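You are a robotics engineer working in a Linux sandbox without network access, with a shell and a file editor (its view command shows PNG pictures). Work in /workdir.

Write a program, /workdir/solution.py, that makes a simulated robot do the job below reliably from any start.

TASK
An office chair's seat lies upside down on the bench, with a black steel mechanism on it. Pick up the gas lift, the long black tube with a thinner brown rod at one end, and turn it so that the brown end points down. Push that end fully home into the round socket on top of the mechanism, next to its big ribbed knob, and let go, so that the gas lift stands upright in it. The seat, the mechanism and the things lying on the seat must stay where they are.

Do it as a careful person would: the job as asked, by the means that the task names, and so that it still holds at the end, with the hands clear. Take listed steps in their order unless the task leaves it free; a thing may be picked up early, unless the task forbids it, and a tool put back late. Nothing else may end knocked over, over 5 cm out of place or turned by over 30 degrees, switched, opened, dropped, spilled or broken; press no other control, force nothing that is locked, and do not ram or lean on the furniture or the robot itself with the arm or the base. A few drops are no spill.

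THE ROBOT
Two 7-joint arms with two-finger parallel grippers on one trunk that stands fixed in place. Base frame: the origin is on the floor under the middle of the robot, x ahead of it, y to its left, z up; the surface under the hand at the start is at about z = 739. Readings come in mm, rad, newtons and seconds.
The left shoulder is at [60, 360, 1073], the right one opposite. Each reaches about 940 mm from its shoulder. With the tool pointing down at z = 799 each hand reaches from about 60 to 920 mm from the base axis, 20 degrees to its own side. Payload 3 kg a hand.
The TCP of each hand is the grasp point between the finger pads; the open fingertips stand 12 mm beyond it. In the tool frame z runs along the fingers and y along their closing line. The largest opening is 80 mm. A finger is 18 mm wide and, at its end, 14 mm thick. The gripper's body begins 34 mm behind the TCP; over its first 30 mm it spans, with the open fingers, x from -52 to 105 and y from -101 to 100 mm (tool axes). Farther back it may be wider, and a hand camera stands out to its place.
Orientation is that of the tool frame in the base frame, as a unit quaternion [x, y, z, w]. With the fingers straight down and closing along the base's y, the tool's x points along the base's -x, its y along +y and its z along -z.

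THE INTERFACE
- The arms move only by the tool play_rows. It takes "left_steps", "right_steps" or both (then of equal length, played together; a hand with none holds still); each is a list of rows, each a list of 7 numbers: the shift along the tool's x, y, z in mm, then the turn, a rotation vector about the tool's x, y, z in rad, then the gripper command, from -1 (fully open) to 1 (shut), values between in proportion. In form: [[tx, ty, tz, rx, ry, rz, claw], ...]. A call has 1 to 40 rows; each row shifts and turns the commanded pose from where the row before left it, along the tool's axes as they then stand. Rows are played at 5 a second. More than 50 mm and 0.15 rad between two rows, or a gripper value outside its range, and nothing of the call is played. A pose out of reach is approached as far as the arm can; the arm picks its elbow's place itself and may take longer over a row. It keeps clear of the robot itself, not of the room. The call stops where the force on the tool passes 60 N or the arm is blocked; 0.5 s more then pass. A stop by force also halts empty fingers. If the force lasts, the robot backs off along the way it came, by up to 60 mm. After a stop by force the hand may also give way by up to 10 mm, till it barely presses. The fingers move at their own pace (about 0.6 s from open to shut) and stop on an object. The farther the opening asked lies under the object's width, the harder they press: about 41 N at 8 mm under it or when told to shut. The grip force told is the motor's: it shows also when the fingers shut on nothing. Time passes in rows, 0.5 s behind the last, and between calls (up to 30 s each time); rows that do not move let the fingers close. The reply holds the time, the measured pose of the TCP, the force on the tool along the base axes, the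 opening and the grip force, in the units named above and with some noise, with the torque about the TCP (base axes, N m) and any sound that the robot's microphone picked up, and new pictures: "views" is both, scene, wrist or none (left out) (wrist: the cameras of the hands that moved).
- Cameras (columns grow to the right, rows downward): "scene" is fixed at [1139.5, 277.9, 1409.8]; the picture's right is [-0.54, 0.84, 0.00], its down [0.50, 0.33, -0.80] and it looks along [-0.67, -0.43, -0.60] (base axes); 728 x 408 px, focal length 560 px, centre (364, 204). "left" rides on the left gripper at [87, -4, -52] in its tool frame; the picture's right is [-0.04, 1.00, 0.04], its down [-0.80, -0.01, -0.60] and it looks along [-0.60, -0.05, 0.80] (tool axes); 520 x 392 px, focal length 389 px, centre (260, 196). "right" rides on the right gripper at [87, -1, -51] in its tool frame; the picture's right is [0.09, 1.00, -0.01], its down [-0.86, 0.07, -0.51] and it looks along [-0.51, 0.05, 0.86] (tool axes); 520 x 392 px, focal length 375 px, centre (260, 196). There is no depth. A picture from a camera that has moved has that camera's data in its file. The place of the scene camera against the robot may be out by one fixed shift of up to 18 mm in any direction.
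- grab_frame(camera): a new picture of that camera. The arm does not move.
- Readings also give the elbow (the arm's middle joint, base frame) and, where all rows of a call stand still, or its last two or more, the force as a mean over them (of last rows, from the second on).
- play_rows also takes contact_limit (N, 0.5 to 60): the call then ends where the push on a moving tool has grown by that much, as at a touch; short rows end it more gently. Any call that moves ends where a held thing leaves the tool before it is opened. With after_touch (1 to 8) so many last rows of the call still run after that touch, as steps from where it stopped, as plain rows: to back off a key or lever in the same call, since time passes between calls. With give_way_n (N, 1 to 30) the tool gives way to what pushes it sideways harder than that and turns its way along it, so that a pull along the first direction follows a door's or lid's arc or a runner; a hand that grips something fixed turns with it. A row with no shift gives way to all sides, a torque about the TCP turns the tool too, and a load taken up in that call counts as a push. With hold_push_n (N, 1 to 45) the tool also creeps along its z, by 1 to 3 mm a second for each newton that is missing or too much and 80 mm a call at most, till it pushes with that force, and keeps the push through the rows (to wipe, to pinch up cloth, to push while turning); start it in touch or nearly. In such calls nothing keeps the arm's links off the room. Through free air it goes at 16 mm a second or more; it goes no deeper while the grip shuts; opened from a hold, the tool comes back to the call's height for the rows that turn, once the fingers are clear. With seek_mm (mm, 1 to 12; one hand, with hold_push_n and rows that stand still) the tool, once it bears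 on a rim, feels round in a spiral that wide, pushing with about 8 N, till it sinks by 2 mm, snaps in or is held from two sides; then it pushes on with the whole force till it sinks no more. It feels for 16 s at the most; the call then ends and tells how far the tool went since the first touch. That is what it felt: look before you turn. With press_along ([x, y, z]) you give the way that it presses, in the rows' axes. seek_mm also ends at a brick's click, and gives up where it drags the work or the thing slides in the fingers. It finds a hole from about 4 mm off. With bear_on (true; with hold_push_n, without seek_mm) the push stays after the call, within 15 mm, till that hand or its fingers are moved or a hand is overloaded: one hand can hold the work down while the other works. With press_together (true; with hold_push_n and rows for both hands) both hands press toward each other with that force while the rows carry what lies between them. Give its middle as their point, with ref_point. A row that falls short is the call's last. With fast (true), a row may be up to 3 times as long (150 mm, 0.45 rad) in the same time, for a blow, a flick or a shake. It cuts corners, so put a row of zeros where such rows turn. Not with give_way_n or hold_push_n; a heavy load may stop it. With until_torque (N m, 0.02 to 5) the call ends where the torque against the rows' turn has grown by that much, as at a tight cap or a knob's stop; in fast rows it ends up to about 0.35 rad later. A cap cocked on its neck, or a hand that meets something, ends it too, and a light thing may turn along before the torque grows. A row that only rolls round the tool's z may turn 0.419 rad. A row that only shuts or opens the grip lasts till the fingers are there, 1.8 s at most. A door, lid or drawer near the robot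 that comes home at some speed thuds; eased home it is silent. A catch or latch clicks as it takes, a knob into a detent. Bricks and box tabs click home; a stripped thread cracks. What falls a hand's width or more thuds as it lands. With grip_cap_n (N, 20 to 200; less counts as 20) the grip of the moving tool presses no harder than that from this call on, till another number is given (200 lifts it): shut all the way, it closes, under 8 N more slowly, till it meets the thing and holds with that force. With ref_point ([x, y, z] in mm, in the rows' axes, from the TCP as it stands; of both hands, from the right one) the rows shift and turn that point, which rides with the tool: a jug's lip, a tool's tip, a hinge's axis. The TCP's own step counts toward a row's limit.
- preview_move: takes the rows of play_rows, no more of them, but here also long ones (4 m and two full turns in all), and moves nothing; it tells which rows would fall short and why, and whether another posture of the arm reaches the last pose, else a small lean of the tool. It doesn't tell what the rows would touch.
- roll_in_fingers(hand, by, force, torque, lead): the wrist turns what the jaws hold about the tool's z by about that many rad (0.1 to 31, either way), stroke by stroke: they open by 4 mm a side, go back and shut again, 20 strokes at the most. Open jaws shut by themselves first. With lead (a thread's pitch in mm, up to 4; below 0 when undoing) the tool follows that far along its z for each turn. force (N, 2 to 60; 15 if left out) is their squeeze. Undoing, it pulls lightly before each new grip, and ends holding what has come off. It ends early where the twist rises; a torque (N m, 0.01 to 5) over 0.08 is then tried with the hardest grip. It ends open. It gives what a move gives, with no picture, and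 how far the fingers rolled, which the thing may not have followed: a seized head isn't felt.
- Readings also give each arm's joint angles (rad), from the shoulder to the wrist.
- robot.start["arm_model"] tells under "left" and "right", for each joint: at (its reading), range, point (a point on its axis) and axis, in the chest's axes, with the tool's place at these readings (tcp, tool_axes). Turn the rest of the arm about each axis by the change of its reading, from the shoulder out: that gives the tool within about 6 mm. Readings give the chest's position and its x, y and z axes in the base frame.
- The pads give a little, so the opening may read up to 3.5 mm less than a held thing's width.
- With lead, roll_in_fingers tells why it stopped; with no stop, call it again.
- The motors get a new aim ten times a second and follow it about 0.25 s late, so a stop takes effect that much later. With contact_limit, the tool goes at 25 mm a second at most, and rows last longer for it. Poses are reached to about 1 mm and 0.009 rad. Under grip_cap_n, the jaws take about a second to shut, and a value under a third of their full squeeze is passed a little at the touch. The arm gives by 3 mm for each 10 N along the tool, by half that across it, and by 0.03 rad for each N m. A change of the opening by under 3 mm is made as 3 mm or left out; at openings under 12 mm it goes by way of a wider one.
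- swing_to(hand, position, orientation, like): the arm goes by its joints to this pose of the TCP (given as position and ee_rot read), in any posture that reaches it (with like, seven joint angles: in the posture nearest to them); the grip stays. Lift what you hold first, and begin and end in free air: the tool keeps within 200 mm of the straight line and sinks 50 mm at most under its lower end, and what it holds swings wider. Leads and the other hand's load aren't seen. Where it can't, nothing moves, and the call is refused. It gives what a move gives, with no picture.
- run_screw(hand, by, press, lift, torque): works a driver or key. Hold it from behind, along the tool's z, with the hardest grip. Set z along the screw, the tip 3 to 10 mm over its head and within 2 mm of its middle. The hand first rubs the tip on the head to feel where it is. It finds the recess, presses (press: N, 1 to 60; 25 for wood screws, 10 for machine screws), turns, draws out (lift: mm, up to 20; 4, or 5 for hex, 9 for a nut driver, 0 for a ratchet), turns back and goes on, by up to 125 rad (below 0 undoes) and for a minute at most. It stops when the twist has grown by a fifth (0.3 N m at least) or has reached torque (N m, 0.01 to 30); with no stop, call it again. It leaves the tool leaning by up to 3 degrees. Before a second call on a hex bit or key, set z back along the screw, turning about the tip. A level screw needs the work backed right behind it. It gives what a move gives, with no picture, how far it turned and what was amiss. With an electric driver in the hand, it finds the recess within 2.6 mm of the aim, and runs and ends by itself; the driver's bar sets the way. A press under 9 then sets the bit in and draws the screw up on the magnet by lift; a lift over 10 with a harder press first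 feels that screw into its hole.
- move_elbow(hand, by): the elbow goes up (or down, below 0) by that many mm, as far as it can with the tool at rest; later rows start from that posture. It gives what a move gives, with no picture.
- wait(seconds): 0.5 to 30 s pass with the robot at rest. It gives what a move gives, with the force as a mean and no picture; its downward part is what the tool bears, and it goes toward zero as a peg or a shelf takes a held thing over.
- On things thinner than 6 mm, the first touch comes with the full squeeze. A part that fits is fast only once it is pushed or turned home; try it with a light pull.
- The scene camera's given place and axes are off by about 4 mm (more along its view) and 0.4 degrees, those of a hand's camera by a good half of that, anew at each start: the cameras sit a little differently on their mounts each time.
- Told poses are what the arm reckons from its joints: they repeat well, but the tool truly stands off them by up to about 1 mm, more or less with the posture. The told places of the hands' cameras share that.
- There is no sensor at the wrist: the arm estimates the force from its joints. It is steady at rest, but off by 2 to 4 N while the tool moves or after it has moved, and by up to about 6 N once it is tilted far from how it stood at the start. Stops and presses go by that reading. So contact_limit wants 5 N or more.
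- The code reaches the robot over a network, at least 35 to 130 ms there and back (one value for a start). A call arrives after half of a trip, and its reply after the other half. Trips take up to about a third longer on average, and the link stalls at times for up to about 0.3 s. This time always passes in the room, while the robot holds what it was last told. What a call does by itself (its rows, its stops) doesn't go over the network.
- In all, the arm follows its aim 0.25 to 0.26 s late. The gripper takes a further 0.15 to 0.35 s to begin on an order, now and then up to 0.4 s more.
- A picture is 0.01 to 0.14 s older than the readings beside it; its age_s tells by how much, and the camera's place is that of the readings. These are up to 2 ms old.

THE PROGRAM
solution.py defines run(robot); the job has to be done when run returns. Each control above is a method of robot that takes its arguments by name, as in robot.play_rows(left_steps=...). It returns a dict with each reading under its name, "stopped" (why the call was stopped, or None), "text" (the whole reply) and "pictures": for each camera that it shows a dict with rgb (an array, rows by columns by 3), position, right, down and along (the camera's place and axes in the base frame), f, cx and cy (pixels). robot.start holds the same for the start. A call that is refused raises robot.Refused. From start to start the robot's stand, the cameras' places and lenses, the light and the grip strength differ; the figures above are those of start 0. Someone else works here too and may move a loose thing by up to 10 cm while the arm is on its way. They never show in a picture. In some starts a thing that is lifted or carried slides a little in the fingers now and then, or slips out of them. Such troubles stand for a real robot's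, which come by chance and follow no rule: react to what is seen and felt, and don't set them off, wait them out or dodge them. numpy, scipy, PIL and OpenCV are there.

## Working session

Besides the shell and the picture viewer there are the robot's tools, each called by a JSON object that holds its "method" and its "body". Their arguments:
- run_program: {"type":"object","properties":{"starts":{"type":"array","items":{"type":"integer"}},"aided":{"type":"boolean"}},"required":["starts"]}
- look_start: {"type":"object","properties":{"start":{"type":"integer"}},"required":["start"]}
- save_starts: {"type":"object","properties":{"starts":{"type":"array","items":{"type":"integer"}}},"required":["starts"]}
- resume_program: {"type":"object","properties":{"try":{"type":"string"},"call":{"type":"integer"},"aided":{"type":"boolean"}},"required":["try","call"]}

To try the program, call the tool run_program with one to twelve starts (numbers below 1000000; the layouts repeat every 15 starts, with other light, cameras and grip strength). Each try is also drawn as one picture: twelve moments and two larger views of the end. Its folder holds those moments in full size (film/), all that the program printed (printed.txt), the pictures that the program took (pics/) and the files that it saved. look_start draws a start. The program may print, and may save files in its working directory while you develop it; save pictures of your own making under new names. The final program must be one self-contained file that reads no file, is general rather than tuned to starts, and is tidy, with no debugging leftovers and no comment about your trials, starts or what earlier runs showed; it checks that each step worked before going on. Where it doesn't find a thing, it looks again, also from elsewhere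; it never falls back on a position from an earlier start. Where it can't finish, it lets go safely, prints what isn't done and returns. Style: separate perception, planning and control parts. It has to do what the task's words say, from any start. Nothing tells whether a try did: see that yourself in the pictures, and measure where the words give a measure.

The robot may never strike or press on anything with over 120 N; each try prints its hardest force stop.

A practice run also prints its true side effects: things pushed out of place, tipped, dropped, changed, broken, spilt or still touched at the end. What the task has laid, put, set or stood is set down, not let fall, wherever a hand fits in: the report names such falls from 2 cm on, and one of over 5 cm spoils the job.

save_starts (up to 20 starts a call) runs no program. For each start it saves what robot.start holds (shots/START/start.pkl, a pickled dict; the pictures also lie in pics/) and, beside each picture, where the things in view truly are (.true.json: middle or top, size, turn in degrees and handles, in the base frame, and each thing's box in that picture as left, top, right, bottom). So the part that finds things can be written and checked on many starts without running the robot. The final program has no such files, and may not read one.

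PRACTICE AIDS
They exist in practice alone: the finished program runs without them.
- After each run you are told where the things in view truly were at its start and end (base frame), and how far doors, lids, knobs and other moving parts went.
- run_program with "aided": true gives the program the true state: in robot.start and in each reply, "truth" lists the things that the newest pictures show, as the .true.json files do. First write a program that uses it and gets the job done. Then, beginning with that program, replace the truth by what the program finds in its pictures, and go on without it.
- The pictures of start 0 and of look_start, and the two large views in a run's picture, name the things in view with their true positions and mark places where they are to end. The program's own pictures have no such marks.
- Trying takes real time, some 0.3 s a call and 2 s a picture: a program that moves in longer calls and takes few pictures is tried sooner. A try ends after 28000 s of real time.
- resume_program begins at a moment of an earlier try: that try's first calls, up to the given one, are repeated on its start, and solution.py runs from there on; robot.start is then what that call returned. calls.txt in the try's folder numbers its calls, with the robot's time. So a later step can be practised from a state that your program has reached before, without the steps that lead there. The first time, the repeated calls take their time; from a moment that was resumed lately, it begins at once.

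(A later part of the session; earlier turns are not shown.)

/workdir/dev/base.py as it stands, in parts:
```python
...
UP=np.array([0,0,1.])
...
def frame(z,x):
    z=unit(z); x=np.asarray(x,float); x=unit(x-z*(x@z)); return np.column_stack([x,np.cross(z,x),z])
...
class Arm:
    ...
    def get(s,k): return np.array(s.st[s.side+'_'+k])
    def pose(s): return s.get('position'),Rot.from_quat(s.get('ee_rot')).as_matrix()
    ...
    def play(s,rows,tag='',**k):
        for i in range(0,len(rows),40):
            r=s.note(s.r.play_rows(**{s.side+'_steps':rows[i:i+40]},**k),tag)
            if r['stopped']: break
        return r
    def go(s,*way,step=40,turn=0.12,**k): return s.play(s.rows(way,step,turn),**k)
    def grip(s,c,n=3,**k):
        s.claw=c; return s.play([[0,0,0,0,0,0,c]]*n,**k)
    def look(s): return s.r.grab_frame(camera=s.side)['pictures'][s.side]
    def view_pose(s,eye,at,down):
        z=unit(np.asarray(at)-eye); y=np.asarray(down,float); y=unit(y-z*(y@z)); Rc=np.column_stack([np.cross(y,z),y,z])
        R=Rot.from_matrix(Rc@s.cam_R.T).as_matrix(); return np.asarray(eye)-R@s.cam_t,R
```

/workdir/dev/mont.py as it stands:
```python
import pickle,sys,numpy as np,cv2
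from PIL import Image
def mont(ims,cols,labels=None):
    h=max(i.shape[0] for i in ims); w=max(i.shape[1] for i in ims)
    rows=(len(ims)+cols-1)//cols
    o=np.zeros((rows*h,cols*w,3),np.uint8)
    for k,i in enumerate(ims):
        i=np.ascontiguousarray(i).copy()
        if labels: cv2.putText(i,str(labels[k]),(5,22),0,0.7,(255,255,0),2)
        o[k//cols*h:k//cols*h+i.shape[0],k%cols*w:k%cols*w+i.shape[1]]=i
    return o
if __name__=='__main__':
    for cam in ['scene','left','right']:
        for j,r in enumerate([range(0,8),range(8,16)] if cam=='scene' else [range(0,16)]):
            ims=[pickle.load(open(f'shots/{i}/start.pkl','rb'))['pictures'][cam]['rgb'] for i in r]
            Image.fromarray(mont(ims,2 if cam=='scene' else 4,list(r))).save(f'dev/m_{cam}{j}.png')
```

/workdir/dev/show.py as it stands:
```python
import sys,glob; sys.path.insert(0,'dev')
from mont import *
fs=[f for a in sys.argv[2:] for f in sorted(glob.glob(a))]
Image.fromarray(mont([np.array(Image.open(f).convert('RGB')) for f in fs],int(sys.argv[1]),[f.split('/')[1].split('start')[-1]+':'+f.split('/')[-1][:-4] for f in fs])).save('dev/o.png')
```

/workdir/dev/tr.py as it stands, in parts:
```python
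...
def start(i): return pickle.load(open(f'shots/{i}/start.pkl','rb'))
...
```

```bash
cd /workdir; cut -c1-220 runs/006_start0/printed.txt | grep -v "^\[{" ; cut -c1-220 runs/007_start1/printed.txt | grep -v "^\[{" | head -24; python3 dev/show.py 4 'runs/006_start0/pics/00[3-9]*left.png' 'runs/006_start0/pics/01*left.png' 'runs/007_start1/pics/00[3-9]*left.png' 'runs/007_start1/pics/03[3-9]*.png'; ls runs/007_start1/pics
```

```text
 right t 37.3 p [ 780.7   66.6 1198.7] F [-3.  -1.1 -8.3] T [ 0.09  0.6  -0.44] w 52.7 41.3 q [0.41 0.56 0.05 1.36 1.95 0.75 1.04] stop None
 left t 40.7 p [ 713.9  117.4 1048.7] F [-0.4  0.4 -0.3] T [-0.03  0.07 -0.03] w 80.0 0.0 q [ 0.12  0.44  0.3   1.55 -0.17  1.07 -0.03] stop None
 left t 42.9 p [ 720.9  151.8 1020. ] F [0.5 2.3 1.2] T [-0.06  0.22 -0.03] w 80.0 0.1 q [-0.09  0.38  0.41  1.82 -0.    0.69 -0.56] stop None
 left t 44.7 p [ 792.3  172.  1020.5] F [-0.5  1.4  0.9] T [-0.22  0.02  0.09] w 80.0 0.1 q [-0.17  0.72  0.52  1.28 -0.04  1.1  -1.3 ] stop None
 right t 45.9 p [ 780.8   66.6 1198.3] F [-2.  -1.2 -7.5] T [-0.09  0.5  -0.22] w 52.7 41.3 q [0.41 0.56 0.05 1.36 1.95 0.75 1.04] stop None
0 right t 47.2 p [ 780.5   66.1 1194.1] F [-2.6 -1.7 -7.1] T [-0.02  0.45 -0.4 ] w 52.7 40.8 q [0.41 0.56 0.05 1.37 1.96 0.75 1.03] stop None
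   depth -8.099999999999909 ['t: 47.2', "right joints allow a turn about the tool's z of: [1.047, -4.712]"]
1 right t 48.6 p [ 781.3   66.4 1190.2] F [-3.3 -1.1 -7.2] T [-0.01  0.41 -0.69] w 52.7 41.2 q [0.41 0.56 0.06 1.37 1.96 0.75 1.02] stop None
   depth -4.2000000000000455 ['t: 48.6', "right joints allow a turn about the tool's z of: [1.047, -4.712]"]
2 right t 50.0 p [ 780.9   66.4 1187.1] F [-3.  -0.6 -4.3] T [-0.13  0.38 -0.62] w 52.7 41.1 q [0.41 0.57 0.06 1.38 1.97 0.75 1.02] stop None
   depth -1.099999999999909 ['t: 50.0', "right joints allow a turn about the tool's z of: [1.047, -4.712]"]
3 right t 51.4 p [ 780.7   66.5 1187.1] F [-3.  -0.5  4.9] T [-0.22  0.46 -0.64] w 52.7 40.9 q [0.41 0.57 0.06 1.37 1.97 0.75 1.01] stop None
   depth -1.099999999999909 ['t: 51.4', "right joints allow a turn about the tool's z of: [1.047, -4.712]"]
4 right t 52.8 p [ 779.8   66.6 1187.2] F [-2.1 -1.1 10.4] T [-0.29  0.53 -0.51] w 52.7 41.2 q [0.4  0.56 0.06 1.38 1.97 0.76 1.01] stop None
   depth -1.2000000000000455 ['t: 52.8', "right joints allow a turn about the tool's z of: [1.047, -4.712]"]
5 right t 54.2 p [ 779.8   66.5 1187.2] F [-1.8 -1.  16. ] T [-0.13  0.66 -0.45] w 52.7 41.1 q [0.4  0.56 0.06 1.38 1.97 0.76 1.  ] stop None
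   depth -1.2000000000000455 ['t: 54.2', "right joints allow a turn about the tool's z of: [1.047, -4.712]"]
push20 right t 56.4 p [ 779.8   66.7 1187.2] F [-1.4 -0.9 10.4] T [ 0.07  0.47 -0.5 ] w 52.7 41.2 q [0.4  0.56 0.06 1.38 1.97 0.76 1.  ] stop None
   depth -1.2000000000000455 ['t: 56.4', "right joints allow a turn about the tool's z of: [1.047, -4.712]"]
push30 right t 58.7 p [ 779.7   66.4 1187.2] F [-1.5 -0.8 21.7] T [-0.19  0.78 -0.41] w 52.7 40.9 q [0.4  0.57 0.06 1.38 1.97 0.76 1.  ] stop None
   depth -1.2000000000000455 ['t: 58.7', "right joints allow a turn about the tool's z of: [1.047, -4.712]"]
push40 right t 60.9 p [ 778.8   66.7 1187. ] F [-1.1 -1.  31.2] T [-0.21  0.81 -0.36] w 52.7 40.9 q [0.4  0.56 0.07 1.38 1.98 0.76 0.99] stop None
   depth -1.0 ['t: 60.9', "right joints allow a turn about the tool's z of: [1.047, -4.712]"]
push45 right t 63.1 p [ 779.1   67.2 1186.9] F [-0.7 -1.5 36.1] T [-0.18  0.81 -0.31] w 52.7 41.2 q [0.4  0.57 0.07 1.38 1.98 0.77 0.99] stop None
   depth -0.900000000000091 ['t: 63.1', "right joints allow a turn about the tool's z of: [1.047, -4.712]"]
 right t 65.9 p [ 780.5   67.2 1187.3] F [-2.3 -1.3  1.4] T [-0.02  0.26 -0.54] w 79.6 0.7 q [0.39 0.57 0.07 1.38 1.98 0.76 0.99] stop None
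 right t 68.1 p [ 730.1  -42.3 1161. ] F [-1.5 -0.7  0.5] T [ 0.02  0.49 -0.4 ] w 79.6 0.0 q [0.25 0.31 0.05 1.81 2.   0.96 0.87] stop None
 right t 42.6 p [ 782.9  202.  1044.7] F [  2.2   0.6 -10.1] T [0.26 0.22 0.19] w 47.5 36.0 q [0.44 1.07 0.37 0.89 1.9  0.52 0.82] stop None
 left t 45.0 p [711.8 250.  993.3] F [-29.   12.9  18. ] T [-1.74 -0.4  -2.03] w 80.2 0.1 q [-0.11  0.32  0.28  1.94 -0.06  0.65 -0.36] stop None
 left t 46.4 p [721.1 286.3 949.6] F [ 1.7 -0.3 -0.6] T [ 0.    0.38 -0.24] w 80.2 0.1 q [-0.33  0.4   0.44  2.02  0.13  0.43 -0.86] stop None
 left t 49.3 p [788.1 309.1 956.8] F [ 1.2  0.6 -1. ] T [ 0.    0.16 -0.17] w 80.2 0.1 q [-0.47  0.74  0.6   1.48  0.05  0.96 -1.59] stop None
 right t 50.5 p [ 782.7  202.8 1044.2] F [  0.7   0.4 -10.3] T [0.26 0.25 0.1 ] w 47.5 36.5 q [0.44 1.07 0.38 0.89 1.9  0.52 0.82] stop None
0 right t 51.9 p [ 783.5  203.  1040.6] F [ 0.1 -0.5 -8.2] T [0.16 0.32 0.14] w 47.5 36.2 q [0.44 1.08 0.38 0.88 1.9  0.52 0.82] stop None
   depth -9.599999999999909 ['t: 51.9', "right joints allow a turn about the tool's z of: [1.222, -4.538]"]
1 right t 53.3 p [ 782.7  202.5 1036.3] F [ 1.1 -0.3 -8.7] T [0.19 0.4  0.25] w 47.5 36.4 q [0.43 1.08 0.38 0.89 1.91 0.52 0.81] stop None
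   depth -5.2999999999999545 ['t: 53.3', "right joints allow a turn about the tool's z of: [1.222, -4.538]"]
2 right t 54.8 p [ 783.   202.5 1031.9] F [  2.3   0.1 -10.1] T [0.27 0.3  0.25] w 47.5 36.4 q [0.43 1.09 0.38 0.88 1.91 0.52 0.8 ] stop None
   depth -0.900000000000091 ['t: 54.8', "right joints allow a turn about the tool's z of: [1.222, -4.538]"]
3 right t 56.2 p [ 782.7  202.8 1031. ] F [ 1.4  0.4 -0.8] T [0.34 0.35 0.12] w 47.5 36.0 q [0.43 1.09 0.38 0.88 1.91 0.52 0.8 ] stop None
   depth 0.0 ['t: 56.2', "right joints allow a turn about the tool's z of: [1.222, -4.538]"]
4 right t 57.6 p [ 782.7  202.3 1030.9] F [ 0.8 -0.1  6.3] T [0.32 0.45 0.11] w 47.5 35.6 q [0.43 1.09 0.38 0.88 1.91 0.53 0.8 ] stop None
   depth 0.09999999999990905 ['t: 57.6', "right joints allow a turn about the tool's z of: [1.222, -4.538]"]
5 right t 59.0 p [ 782.6  202.3 1030.9] F [ 0.8 -1.2 11.4] T [0.27 0.47 0.09] w 47.5 35.7 q [0.43 1.09 0.38 0.88 1.91 0.53 0.8 ] stop None
   depth 0.09999999999990905 ['t: 59.0', "right joints allow a turn about the tool's z of: [1.222, -4.538]"]
6 right t 60.4 p [ 783.   202.3 1030.9] F [ 0.3 -2.  18.4] T [0.06 0.72 0.14] w 47.5 36.5 q [0.43 1.1  0.38 0.88 1.91 0.53 0.81] stop None
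   depth 0.09999999999990905 ['t: 60.4', "right joints allow a turn about the tool's z of: [1.222, -4.538]"]
push20 right t 62.7 p [ 783.1  202.4 1031. ] F [ 1.6 -0.8 10.7] T [0.24 0.56 0.18] w 47.5 36.4 q [0.43 1.09 0.38 0.88 1.91 0.53 0.8 ] stop None
   depth 0.0 ['t: 62.7', "right joints allow a turn about the tool's z of: [1.222, -4.538]"]
push30 right t 65.0 p [ 782.7  202.1 1031. ] F [ 1.7 -1.5 20.6] T [0.24 0.6  0.19] w 47.5 36.1 q [0.43 1.09 0.39 0.88 1.92 0.53 0.79] stop None
   depth 0.0 ['t: 65.0', "right joints allow a turn about the tool's z of: [1.222, -4.538]"]
push40 right t 67.4 p [ 783.   202.2 1030.9] F [ 0.3 -2.8 31.5] T [0.07 0.72 0.24] w 47.5 35.5 q [0.43 1.1  0.39 0.88 1.91 0.53 0.79] stop None
043_scene.json
043_scene.png
044_left.json
044_left.png
045_right.json
045_right.png
049_left.json
049_left.png
051_left.json
051_left.png
053_left.json
053_left.png
064_left.json
064_left.png
067_left.json
067_left.png
069_left.json
069_left.png
071_left.json
071_left.png
074_left.json
074_left.png
077_left.json
077_left.png
078_right.json
078_right.pngTraceback (most recent call last):
  File "/workdir/dev/show.py", line 4, in <module>
    Image.fromarray(mont([np.array(Image.open(f).convert('RGB')) for f in fs],int(sys.argv[1]),[f.split('/')[1].split('start')[-1]+':'+f.split('/')[-1][:-4] for f in fs])).save('dev/o.png')
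                    ~~~~^^^^^^^^^^^^^^^^^^^^^^^^^^^^^^^^^^^^^^^^^^^^^^^^^^^^^^^^^^^^^^^^^^^^^^^^^^^^^^^^^^^^^^^^^^^^^^^^^^^^^^^^^^^^^^^^^^^^^^^^^^^^^^^^^^^^^^^^^^^^^^^^^^
  File "/workdir/dev/mont.py", line 4, in mont
    h=max(i.shape[0] for i in ims); w=max(i.shape[1] for i in ims)
ValueError: max() iterable argument is empty
```

View /workdir/dev/o.png

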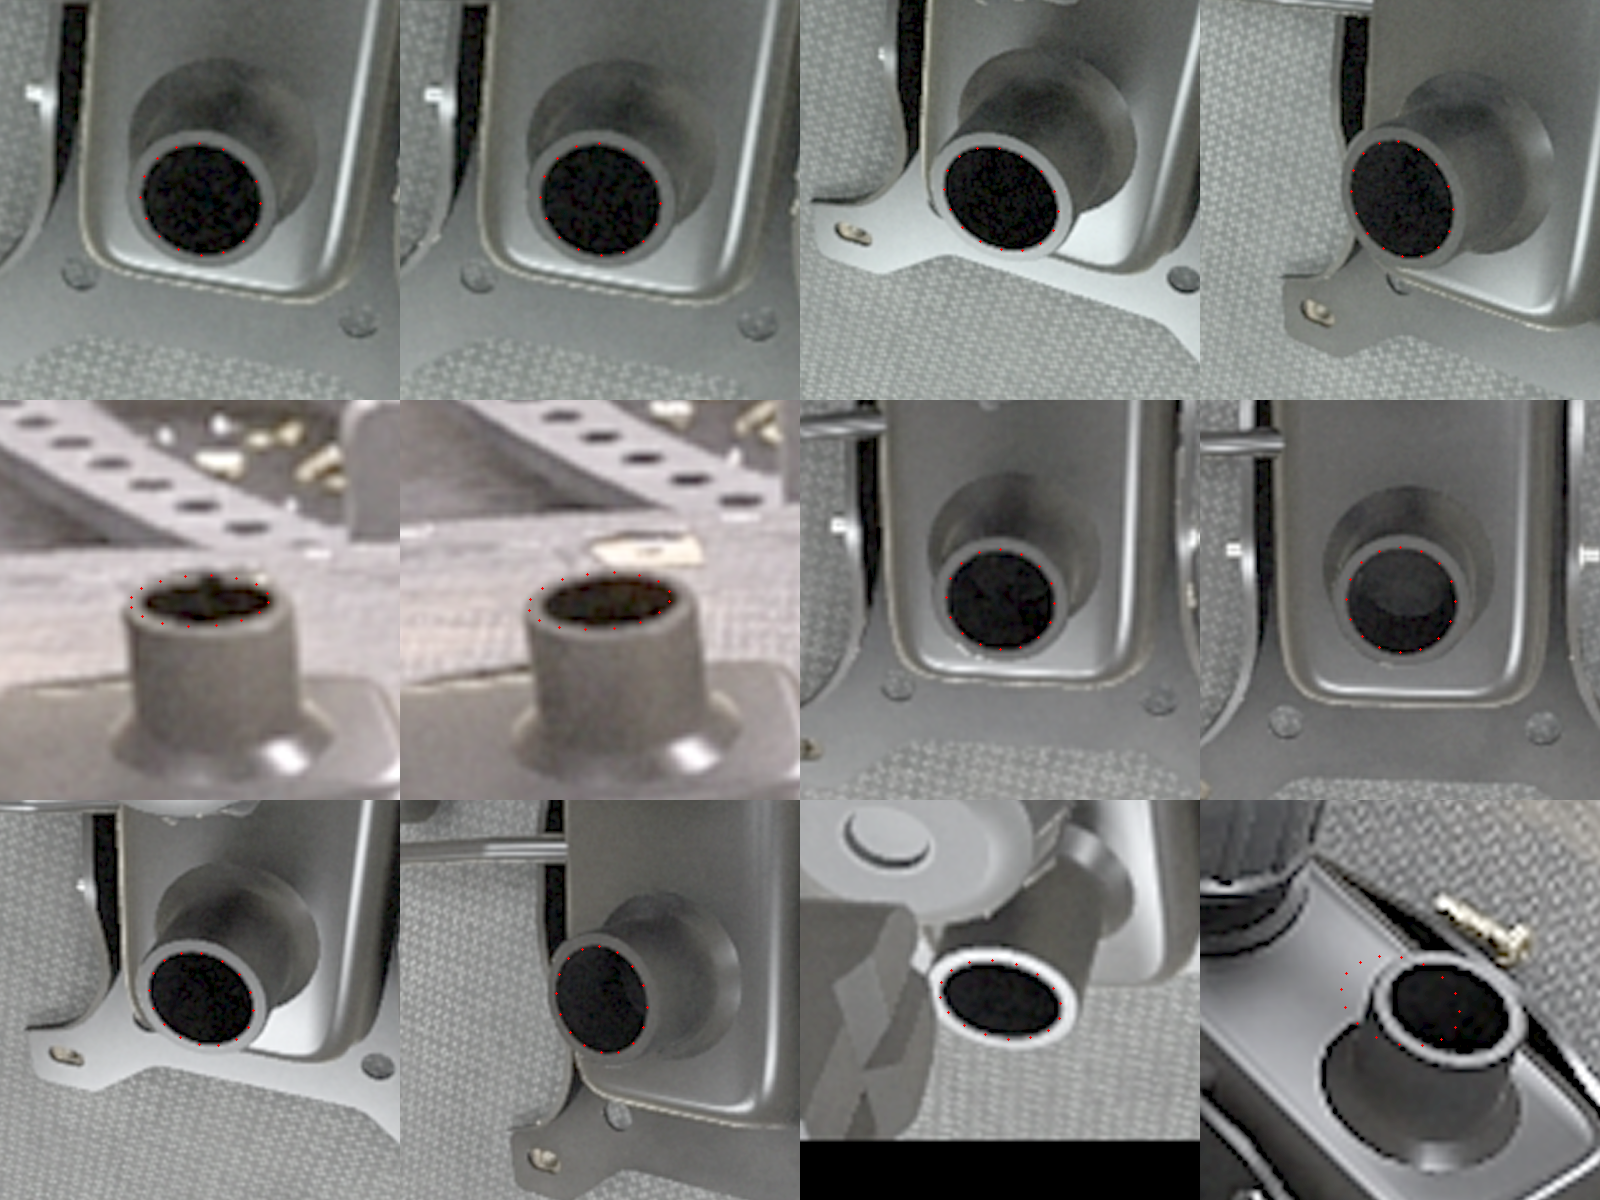

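```bash
cd /workdir; ls runs/006_start0/pics/*left.png;  python3 dev/show.py 4 'runs/006_start0/pics/04[5-9]*left.png' 'runs/006_start0/pics/0[5][0-9]*left.png' 'runs/006_start0/pics/06[0-1]*left.png' 'runs/007_start1/pics/049*left.png' 'runs/007_start1/pics/05*left.png' 'runs/007_start1/pics/064*left.png' 'runs/007_start1/pics/07[78]*.png'
```

```text
runs/006_start0/pics/040_left.png
runs/006_start0/pics/045_left.png
runs/006_start0/pics/047_left.png
runs/006_start0/pics/049_left.png
runs/006_start0/pics/059_left.png
runs/006_start0/pics/061_left.png
runs/006_start0/pics/064_left.png
runs/006_start0/pics/066_left.png
runs/006_start0/pics/069_left.png
runs/006_start0/pics/072_left.png
```

View /workdir/dev/o.png

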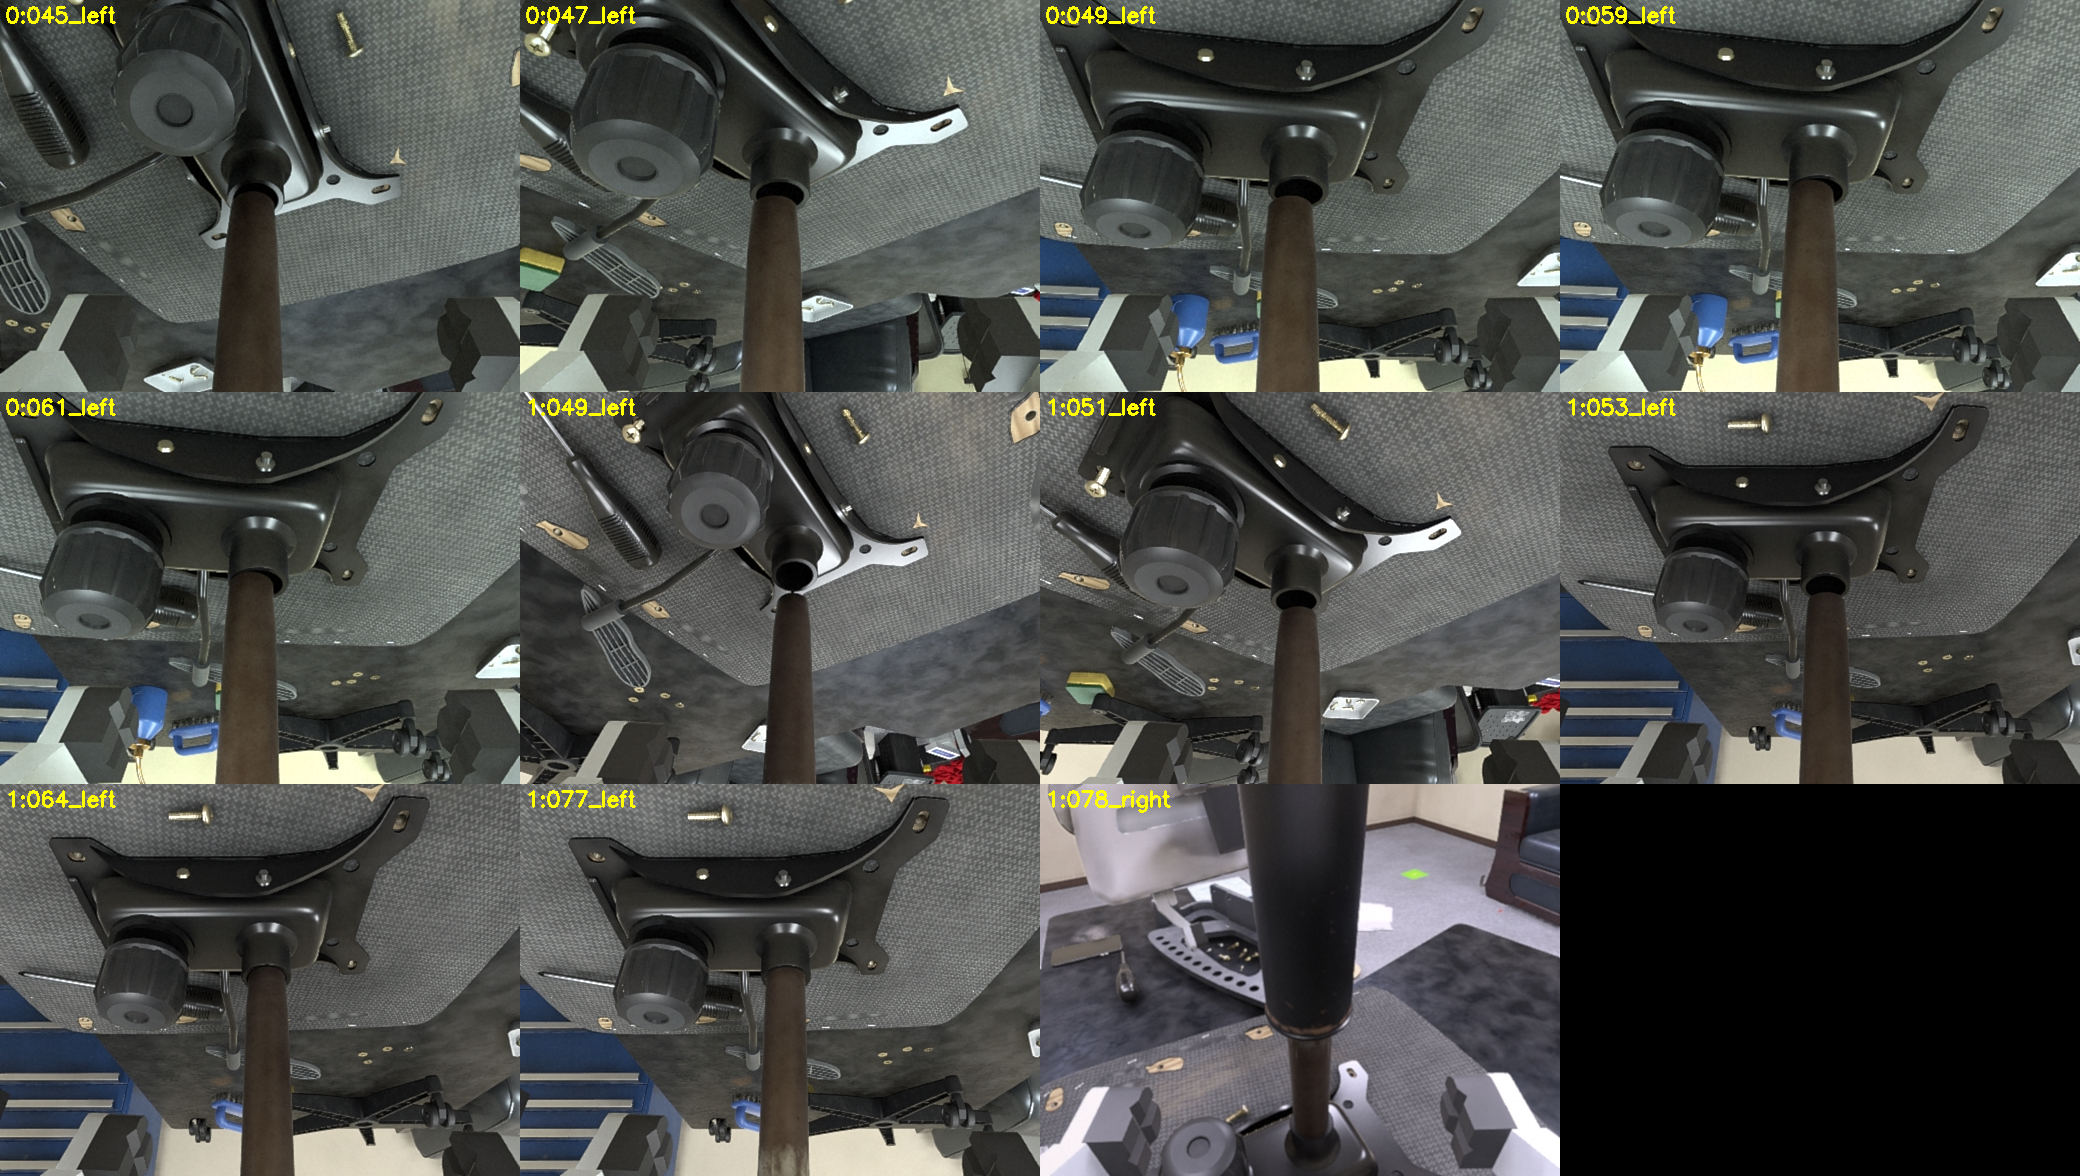

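```bash
cd /workdir; cat > dev/e3.py <<'E'
np.set_printoptions(precision=2,suppress=True,linewidth=250)
def hd(az,el=0):
    az,el=np.radians([az,el]); return np.array([np.cos(az)*np.cos(el),np.sin(az)*np.cos(el),-np.sin(el)])
def run(robot):
    st={k:v for k,v in robot.start.items() if k!='pictures'}
    L=Arm(robot,'left',st); R=Arm(robot,'right',st); R.claw=1.
    big=st['right_grip_width']>50
    sock,h,az=(np.array([783,66,899.]),287,65) if big else (np.array([783,202,821.]),210,65)
    G=frame(hd(az),UP); p,_=R.pose()
    R.go((sock+UP*(h+70),G),(sock+UP*(h+5),G),step=25,turn=0.08)
    L.go(L.view_pose(sock-330*hd(-90,35),sock+UP*0,UP))
    def rep(r):
        print('   depth',round(sock[2]+h-R.pose()[0][2],1),[l for l in r['text'].split('\n') if 'left_' not in l and 'right_' not in l and 'chest' not in l and 'joints allow' not in l],[k for k in r if 'left_' not in k and 'right_' not in k])
    def tr():
        r=robot.grab_frame(camera='left'); print([(t['centre'],t.get('axis'),t.get('foot_top_z')) for t in r['truth'] if 'gas' in t['name']])
    rep(R.play([[0,0,0,0,0,0,1]]*10,hold_push_n=10,seek_mm=5,press_along=[-1,0,0],tag='seek')); tr()
    for f in (10,15,20,30,45):
        rep(R.play([[0,0,0,0,0,0,1]]*10,hold_push_n=f,press_along=[-1,0,0],tag='push%d'%f))
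    tr()
    for i in range(4):
        rep(R.play([[-1.5,0,0,0,0,0,1]]*2+[[0,0,0,0,0,0,1]]*2,tag='more'))
    tr()
    for i in range(3):
        f=R.get('ft_force')[2]-1
        rep(R.play([[float(f/1.7/5),0,0,0,0,0,1]]*5+[[0,0,0,0,0,0,1]]*2,tag='relax'))
    for i in range(4):
        rep(R.play([[2,0,0,0,0,0,1]]*2+[[0,0,0,0,0,0,1]]*2,tag='pull'))
    rep(R.play([[-2,0,0,0,0,0,1]]*8+[[0,0,0,0,0,0,1]]*2,tag='back'))
    rep(R.grip(-1.)); p,G=R.pose(); R.go((p-G[:,2]*120,G),step=15)
    tr(); R.look()
E
cat dev/base.py dev/e3.py > solution.py
```

```text
(no output)
```

{"method": "resume_program", "body": {"try": "runs/005_start0", "call": 33, "aided": true}}

```text
start 0: the program ran to its end; ended at 95 s after 29 calls; force stops 0; side effects: gas lift tipped; picture: runs/008_start0/film.png
truly, at the start (base frame, mm): tilt housing middle [739.0, 71.0, 852.0], turned to -0.0 degrees (shut 0.0, open 10.0); gas lift outer tube middle [777.0, -290.0, 1028.0], slid to -0.0 (shut 0.0, open 106.0); tilt tension knob middle [693.0, 76.0, 908.0], turned to 0.0 degrees (shut 0.0, open 720.0); seat height lever middle [755.0, -154.0, 867.0], turned to -0.0 degrees (shut 0.0, open 9.0); gas lift middle [777.0, -290.0, 835.0], turned -98.0 degrees; machine screw middle [634.0, 29.0, 830.0], turned -97.0 degrees; long cross-head screwdriver middle [616.0, -30.0, 832.0], turned -21.0 degrees; machine screw middle [744.0, 160.0, 824.0], turned 73.0 degrees; oil can middle [551.0, -596.0, 838.0], turned 106.0 degrees; chair tilt mechanism middle [760.0, 68.0, 840.0], turned -97.0 degrees; chair seat middle [754.0, 68.0, 785.0], turned -97.0 degrees; sponge middle [730.0, -544.0, 757.0]
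truly, at the end (base frame, mm): tilt housing middle [739.0, 71.0, 852.0], turned to -0.0 degrees (shut 0.0, open 10.0); tilt tension knob middle [693.0, 76.0, 908.0], turned to 0.0 degrees (shut 0.0, open 720.0); machine screw middle [744.0, 160.0, 824.0], turned 73.0 degrees; chair tilt mechanism middle [760.0, 68.0, 840.0], turned -97.0 degrees; chair seat middle [754.0, 68.0, 785.0], turned -97.0 degrees; seat height lever middle [755.0, -154.0, 867.0], turned to -0.0 degrees (shut 0.0, open 9.0); machine screw middle [634.0, 29.0, 830.0], turned -97.0 degrees; long cross-head screwdriver middle [616.0, -30.0, 832.0], turned -21.0 degrees; gas lift middle [1100.0, 43.0, 821.0], turned -89.0 degrees; left-hand loop armrest middle [912.0, 566.0, 800.0], turned 105.0 degrees
truly, parts that move: tilt housing turns from 0 (shut) to 10 (open) degrees: -0 at the start, -0 to -0 on the way, -0 at the end; gas lift outer tube slides from 0 (shut) to 106 (open) mm: -0 at the start, -0 to -0 on the way, -0 at the end; tilt tension knob turns from 0 (shut) to 720 (open) degrees: 0 at the start, 0 to 0 on the way, 0 at the end; seat height lever turns from 0 (shut) to 9 (open) degrees: -0 at the start, -0 to -0 on the way, -0 at the end
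2.4 40.6 q [0.37 0.55 0.09 1.4  1.96 0.75 0.99] stop None
   depth -4.6 ['t: 79.7'] ['stopped', 'text', 't', "right joints allow a turn about the tool's z of", 'chest position', 'chest axes', 'truth', 'pictures']
relax right t 81.7 p [ 777.6   62.1 1190.6] F [ 0.1 -0.7  0.3] T [ 0.    0.19 -0.3 ] w 52.4 40.4 q [0.37 0.55 0.09 1.4  1.96 0.75 0.99] stop None
   depth -4.6 ['t: 81.7'] ['stopped', 'text', 't', "right joints allow a turn about the tool's z of", 'chest position', 'chest axes', 'truth', 'pictures']
pull right t 83.8 p [ 776.5   61.7 1194.2] F [-2.9 -1.7 -8.5] T [-0.04  0.45 -0.5 ] w 52.4 41.2 q [0.37 0.54 0.09 1.4  1.95 0.74 1.02] stop None
   depth -8.2 ['t: 83.8'] ['stopped', 'text', 't', "right joints allow a turn about the tool's z of", 'chest position', 'chest axes', 'truth', 'pictures']
pull right t 85.2 p [ 776.8   62.6 1197.8] F [-2.1 -0.4 -9.1] T [ 0.09  0.39 -0.34] w 52.4 40.8 q [0.38 0.54 0.09 1.39 1.94 0.74 1.03] stop None
   depth -11.8 ['t: 85.2'] ['stopped', 'text', 't', "right joints allow a turn about the tool's z of", 'chest position', 'chest axes', 'truth', 'pictures']
pull right t 86.6 p [ 777.    62.1 1201.1] F [-2.8 -0.4 -8.1] T [-0.16  0.45 -0.47] w 52.4 40.8 q [0.38 0.54 0.09 1.39 1.94 0.74 1.04] stop None
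   depth -15.1 ['t: 86.6'] ['stopped', 'text', 't', "right joints allow a turn about the tool's z of", 'chest position', 'chest axes', 'truth', 'pictures']
pull right t 87.9 p [ 777.    62.1 1205. ] F [-3.2 -0.8 -9.6] T [ 0.11  0.4  -0.59] w 52.4 41.3 q [0.38 0.54 0.09 1.38 1.93 0.74 1.04] stop None
   depth -19.0 ['t: 87.9'] ['stopped', 'text', 't', "right joints allow a turn about the tool's z of", 'chest position', 'chest axes', 'truth', 'pictures']
back right t 90.5 p [ 776.5   61.4 1190.6] F [-4.3 -2.2 -5.2] T [ 0.05  0.71 -0.51] w 52.4 40.7 q [0.37 0.54 0.1  1.4  1.95 0.75 1.01] stop None
   depth -4.6 ['t: 90.5'] ['stopped', 'text', 't', "right joints allow a turn about the tool's z of", 'chest position', 'chest axes', 'truth', 'pictures']
 right t 93.0 p [ 776.6   61.6 1189.4] F [-2.6 -1.8  1.5] T [ 0.09  0.66 -0.38] w 80.0 0.1 q [0.37 0.55 0.1  1.4  1.96 0.75 1.  ] stop None
   depth -3.4 ['t: 93.0'] ['stopped', 'text', 't', "right joints allow a turn about the tool's z of", 'chest position', 'chest axes', 'truth', 'pictures']
 right t 95.2 p [ 726.2  -47.3 1189.1] F [-2.3  0.2  0.3] T [ 0.06  0.44 -0.46] w 80.0 0.2 q [0.23 0.27 0.07 1.81 1.97 0.94 0.93] stop None
[([1100.0, 43.0, 821.0], None, [784.0, 858.0])]
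```

{"method": "resume_program", "body": {"try": "runs/005_start1", "call": 36, "aided": true}}

```text
start 1: the program ran to its end; ended at 104 s after 29 calls; force stops 0; side effects: none; picture: runs/009_start1/film.png
truly, at the start (base frame, mm): tilt housing middle [742.0, 202.0, 778.0], turned to -0.0 degrees (shut 0.0, open 10.0); tilt tension knob middle [700.0, 202.0, 830.0], turned to 0.0 degrees (shut 0.0, open 720.0); machine screw middle [736.0, 283.0, 753.0], turned 80.0 degrees; machine screw middle [652.0, 152.0, 759.0], turned -90.0 degrees; chair tilt mechanism middle [761.0, 202.0, 768.0], turned -90.0 degrees; long cross-head screwdriver middle [642.0, 97.0, 761.0], turned -14.0 degrees; chair seat middle [756.0, 202.0, 718.0], turned -90.0 degrees; gas lift outer tube middle [553.0, -125.0, 700.0], slid to -0.0 (shut 0.0, open 97.0); seat height lever middle [782.0, 1.0, 793.0], turned to -0.0 degrees (shut 0.0, open 9.0); gas lift middle [727.0, -108.0, 700.0], turned -84.0 degrees
truly, at the end (base frame, mm): tilt housing middle [746.0, 201.0, 778.0], turned to -0.0 degrees (shut 0.0, open 10.0); gas lift outer tube middle [788.0, 201.0, 1054.0], slid to -0.0 (shut 0.0, open 97.0); gas lift middle [788.0, 201.0, 879.0], turned 166.0 degrees; tilt tension knob middle [703.0, 201.0, 830.0], turned to 0.0 degrees (shut 0.0, open 720.0); seat height lever middle [784.0, 0.0, 793.0], turned to -0.0 degrees (shut 0.0, open 9.0); long cross-head screwdriver middle [642.0, 97.0, 761.0], turned -14.0 degrees; machine screw middle [652.0, 152.0, 759.0], turned -90.0 degrees; chair tilt mechanism middle [765.0, 201.0, 768.0], turned -90.0 degrees; machine screw middle [736.0, 283.0, 753.0], turned 80.0 degrees; chair seat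 middle [756.0, 202.0, 718.0], turned -90.0 degrees; left-hand loop armrest middle [842.0, 677.0, 732.0], turned 112.0 degrees; machine screw middle [879.0, 671.0, 681.0], turned 79.0 degrees
truly, parts that move: tilt housing turns from 0 (shut) to 10 (open) degrees: -0 at the start, -0 to -0 on the way, -0 at the end; tilt tension knob turns from 0 (shut) to 720 (open) degrees: 0 at the start, 0 to 0 on the way, 0 at the end; gas lift outer tube slides from 0 (shut) to 97 (open) mm: -0 at the start, -0 to -0 on the way, -0 at the end; seat height lever turns from 0 (shut) to 9 (open) degrees: -0 at the start, -0 to -0 on the way, -0 at the end
None
   depth 29.9 ['t: 88.4'] ['stopped', 'text', 't', "right joints allow a turn about the tool's z of", 'chest position', 'chest axes', 'truth', 'pictures']
relax right t 90.4 p [ 788.   202.7 1001.1] F [-2.5 -1.4  1.5] T [ 0.46 -0.28  0.03] w 47.1 35.4 q [0.42 1.18 0.42 0.81 1.89 0.55 0.77] stop None
   depth 29.9 ['t: 90.4'] ['stopped', 'text', 't', "right joints allow a turn about the tool's z of", 'chest position', 'chest axes', 'truth', 'pictures']
pull right t 91.8 p [ 788.1  202.7 1001.1] F [-2.  -0.7 -4.5] T [ 0.51 -0.38  0.03] w 47.1 35.8 q [0.42 1.18 0.42 0.81 1.89 0.55 0.77] stop None
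   depth 29.9 ['t: 91.8'] ['stopped', 'text', 't', "right joints allow a turn about the tool's z of", 'chest position', 'chest axes', 'truth', 'pictures']
pull right t 93.2 p [ 788.1  202.7 1001.1] F [ -2.2  -0.1 -13. ] T [ 0.5  -0.41  0.02] w 47.1 35.1 q [0.42 1.18 0.42 0.82 1.89 0.54 0.77] stop None
   depth 29.9 ['t: 93.2'] ['stopped', 'text', 't', "right joints allow a turn about the tool's z of", 'chest position', 'chest axes', 'truth', 'pictures']
pull right t 94.7 p [ 788.8  202.7 1002.3] F [  1.3   0.8 -26.3] T [ 0.47 -0.51  0.06] w 47.1 35.8 q [0.43 1.18 0.41 0.81 1.88 0.54 0.78] stop None
   depth 28.7 ['t: 94.7'] ['stopped', 'text', 't', "right joints allow a turn about the tool's z of", 'chest position', 'chest axes', 'truth', 'pictures']
pull right t 96.2 p [ 788.8  202.5 1006.4] F [  2.1   1.1 -25.8] T [ 0.45 -0.21  0.15] w 47.1 35.4 q [0.42 1.17 0.41 0.82 1.88 0.53 0.79] stop None
   depth 24.6 ['t: 96.2'] ['stopped', 'text', 't', "right joints allow a turn about the tool's z of", 'chest position', 'chest axes', 'truth', 'pictures']
back right t 98.8 p [ 789.   202.5 1001. ] F [  0.4  -1.1 -13.1] T [ 0.45 -0.24  0.22] w 47.1 35.7 q [0.43 1.18 0.41 0.81 1.88 0.54 0.78] stop None
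   depth 30.0 ['t: 98.8'] ['stopped', 'text', 't', "right joints allow a turn about the tool's z of", 'chest position', 'chest axes', 'truth', 'pictures']
 right t 101.2 p [ 789.1  202.5 1001.3] F [0.7 0.1 1. ] T [0.17 0.11 0.14] w 80.2 0.0 q [0.43 1.18 0.41 0.81 1.88 0.54 0.79] stop None
   depth 29.7 ['t: 101.2'] ['stopped', 'text', 't', "right joints allow a turn about the tool's z of", 'chest position', 'chest axes', 'truth', 'pictures']
 right t 103.5 p [738.   94.  997.1] F [ 1.7  1.3 -1.2] T [ 0.32  0.18 -0.06] w 80.2 0.1 q [0.08 0.81 0.54 1.52 2.08 0.72 0.47] stop None
[([788.0, 201.0, 1054.0], [0.0, 0.0, -1.0], None), ([788.0, 201.0, 879.0], None, [792.0, 965.0])]
```

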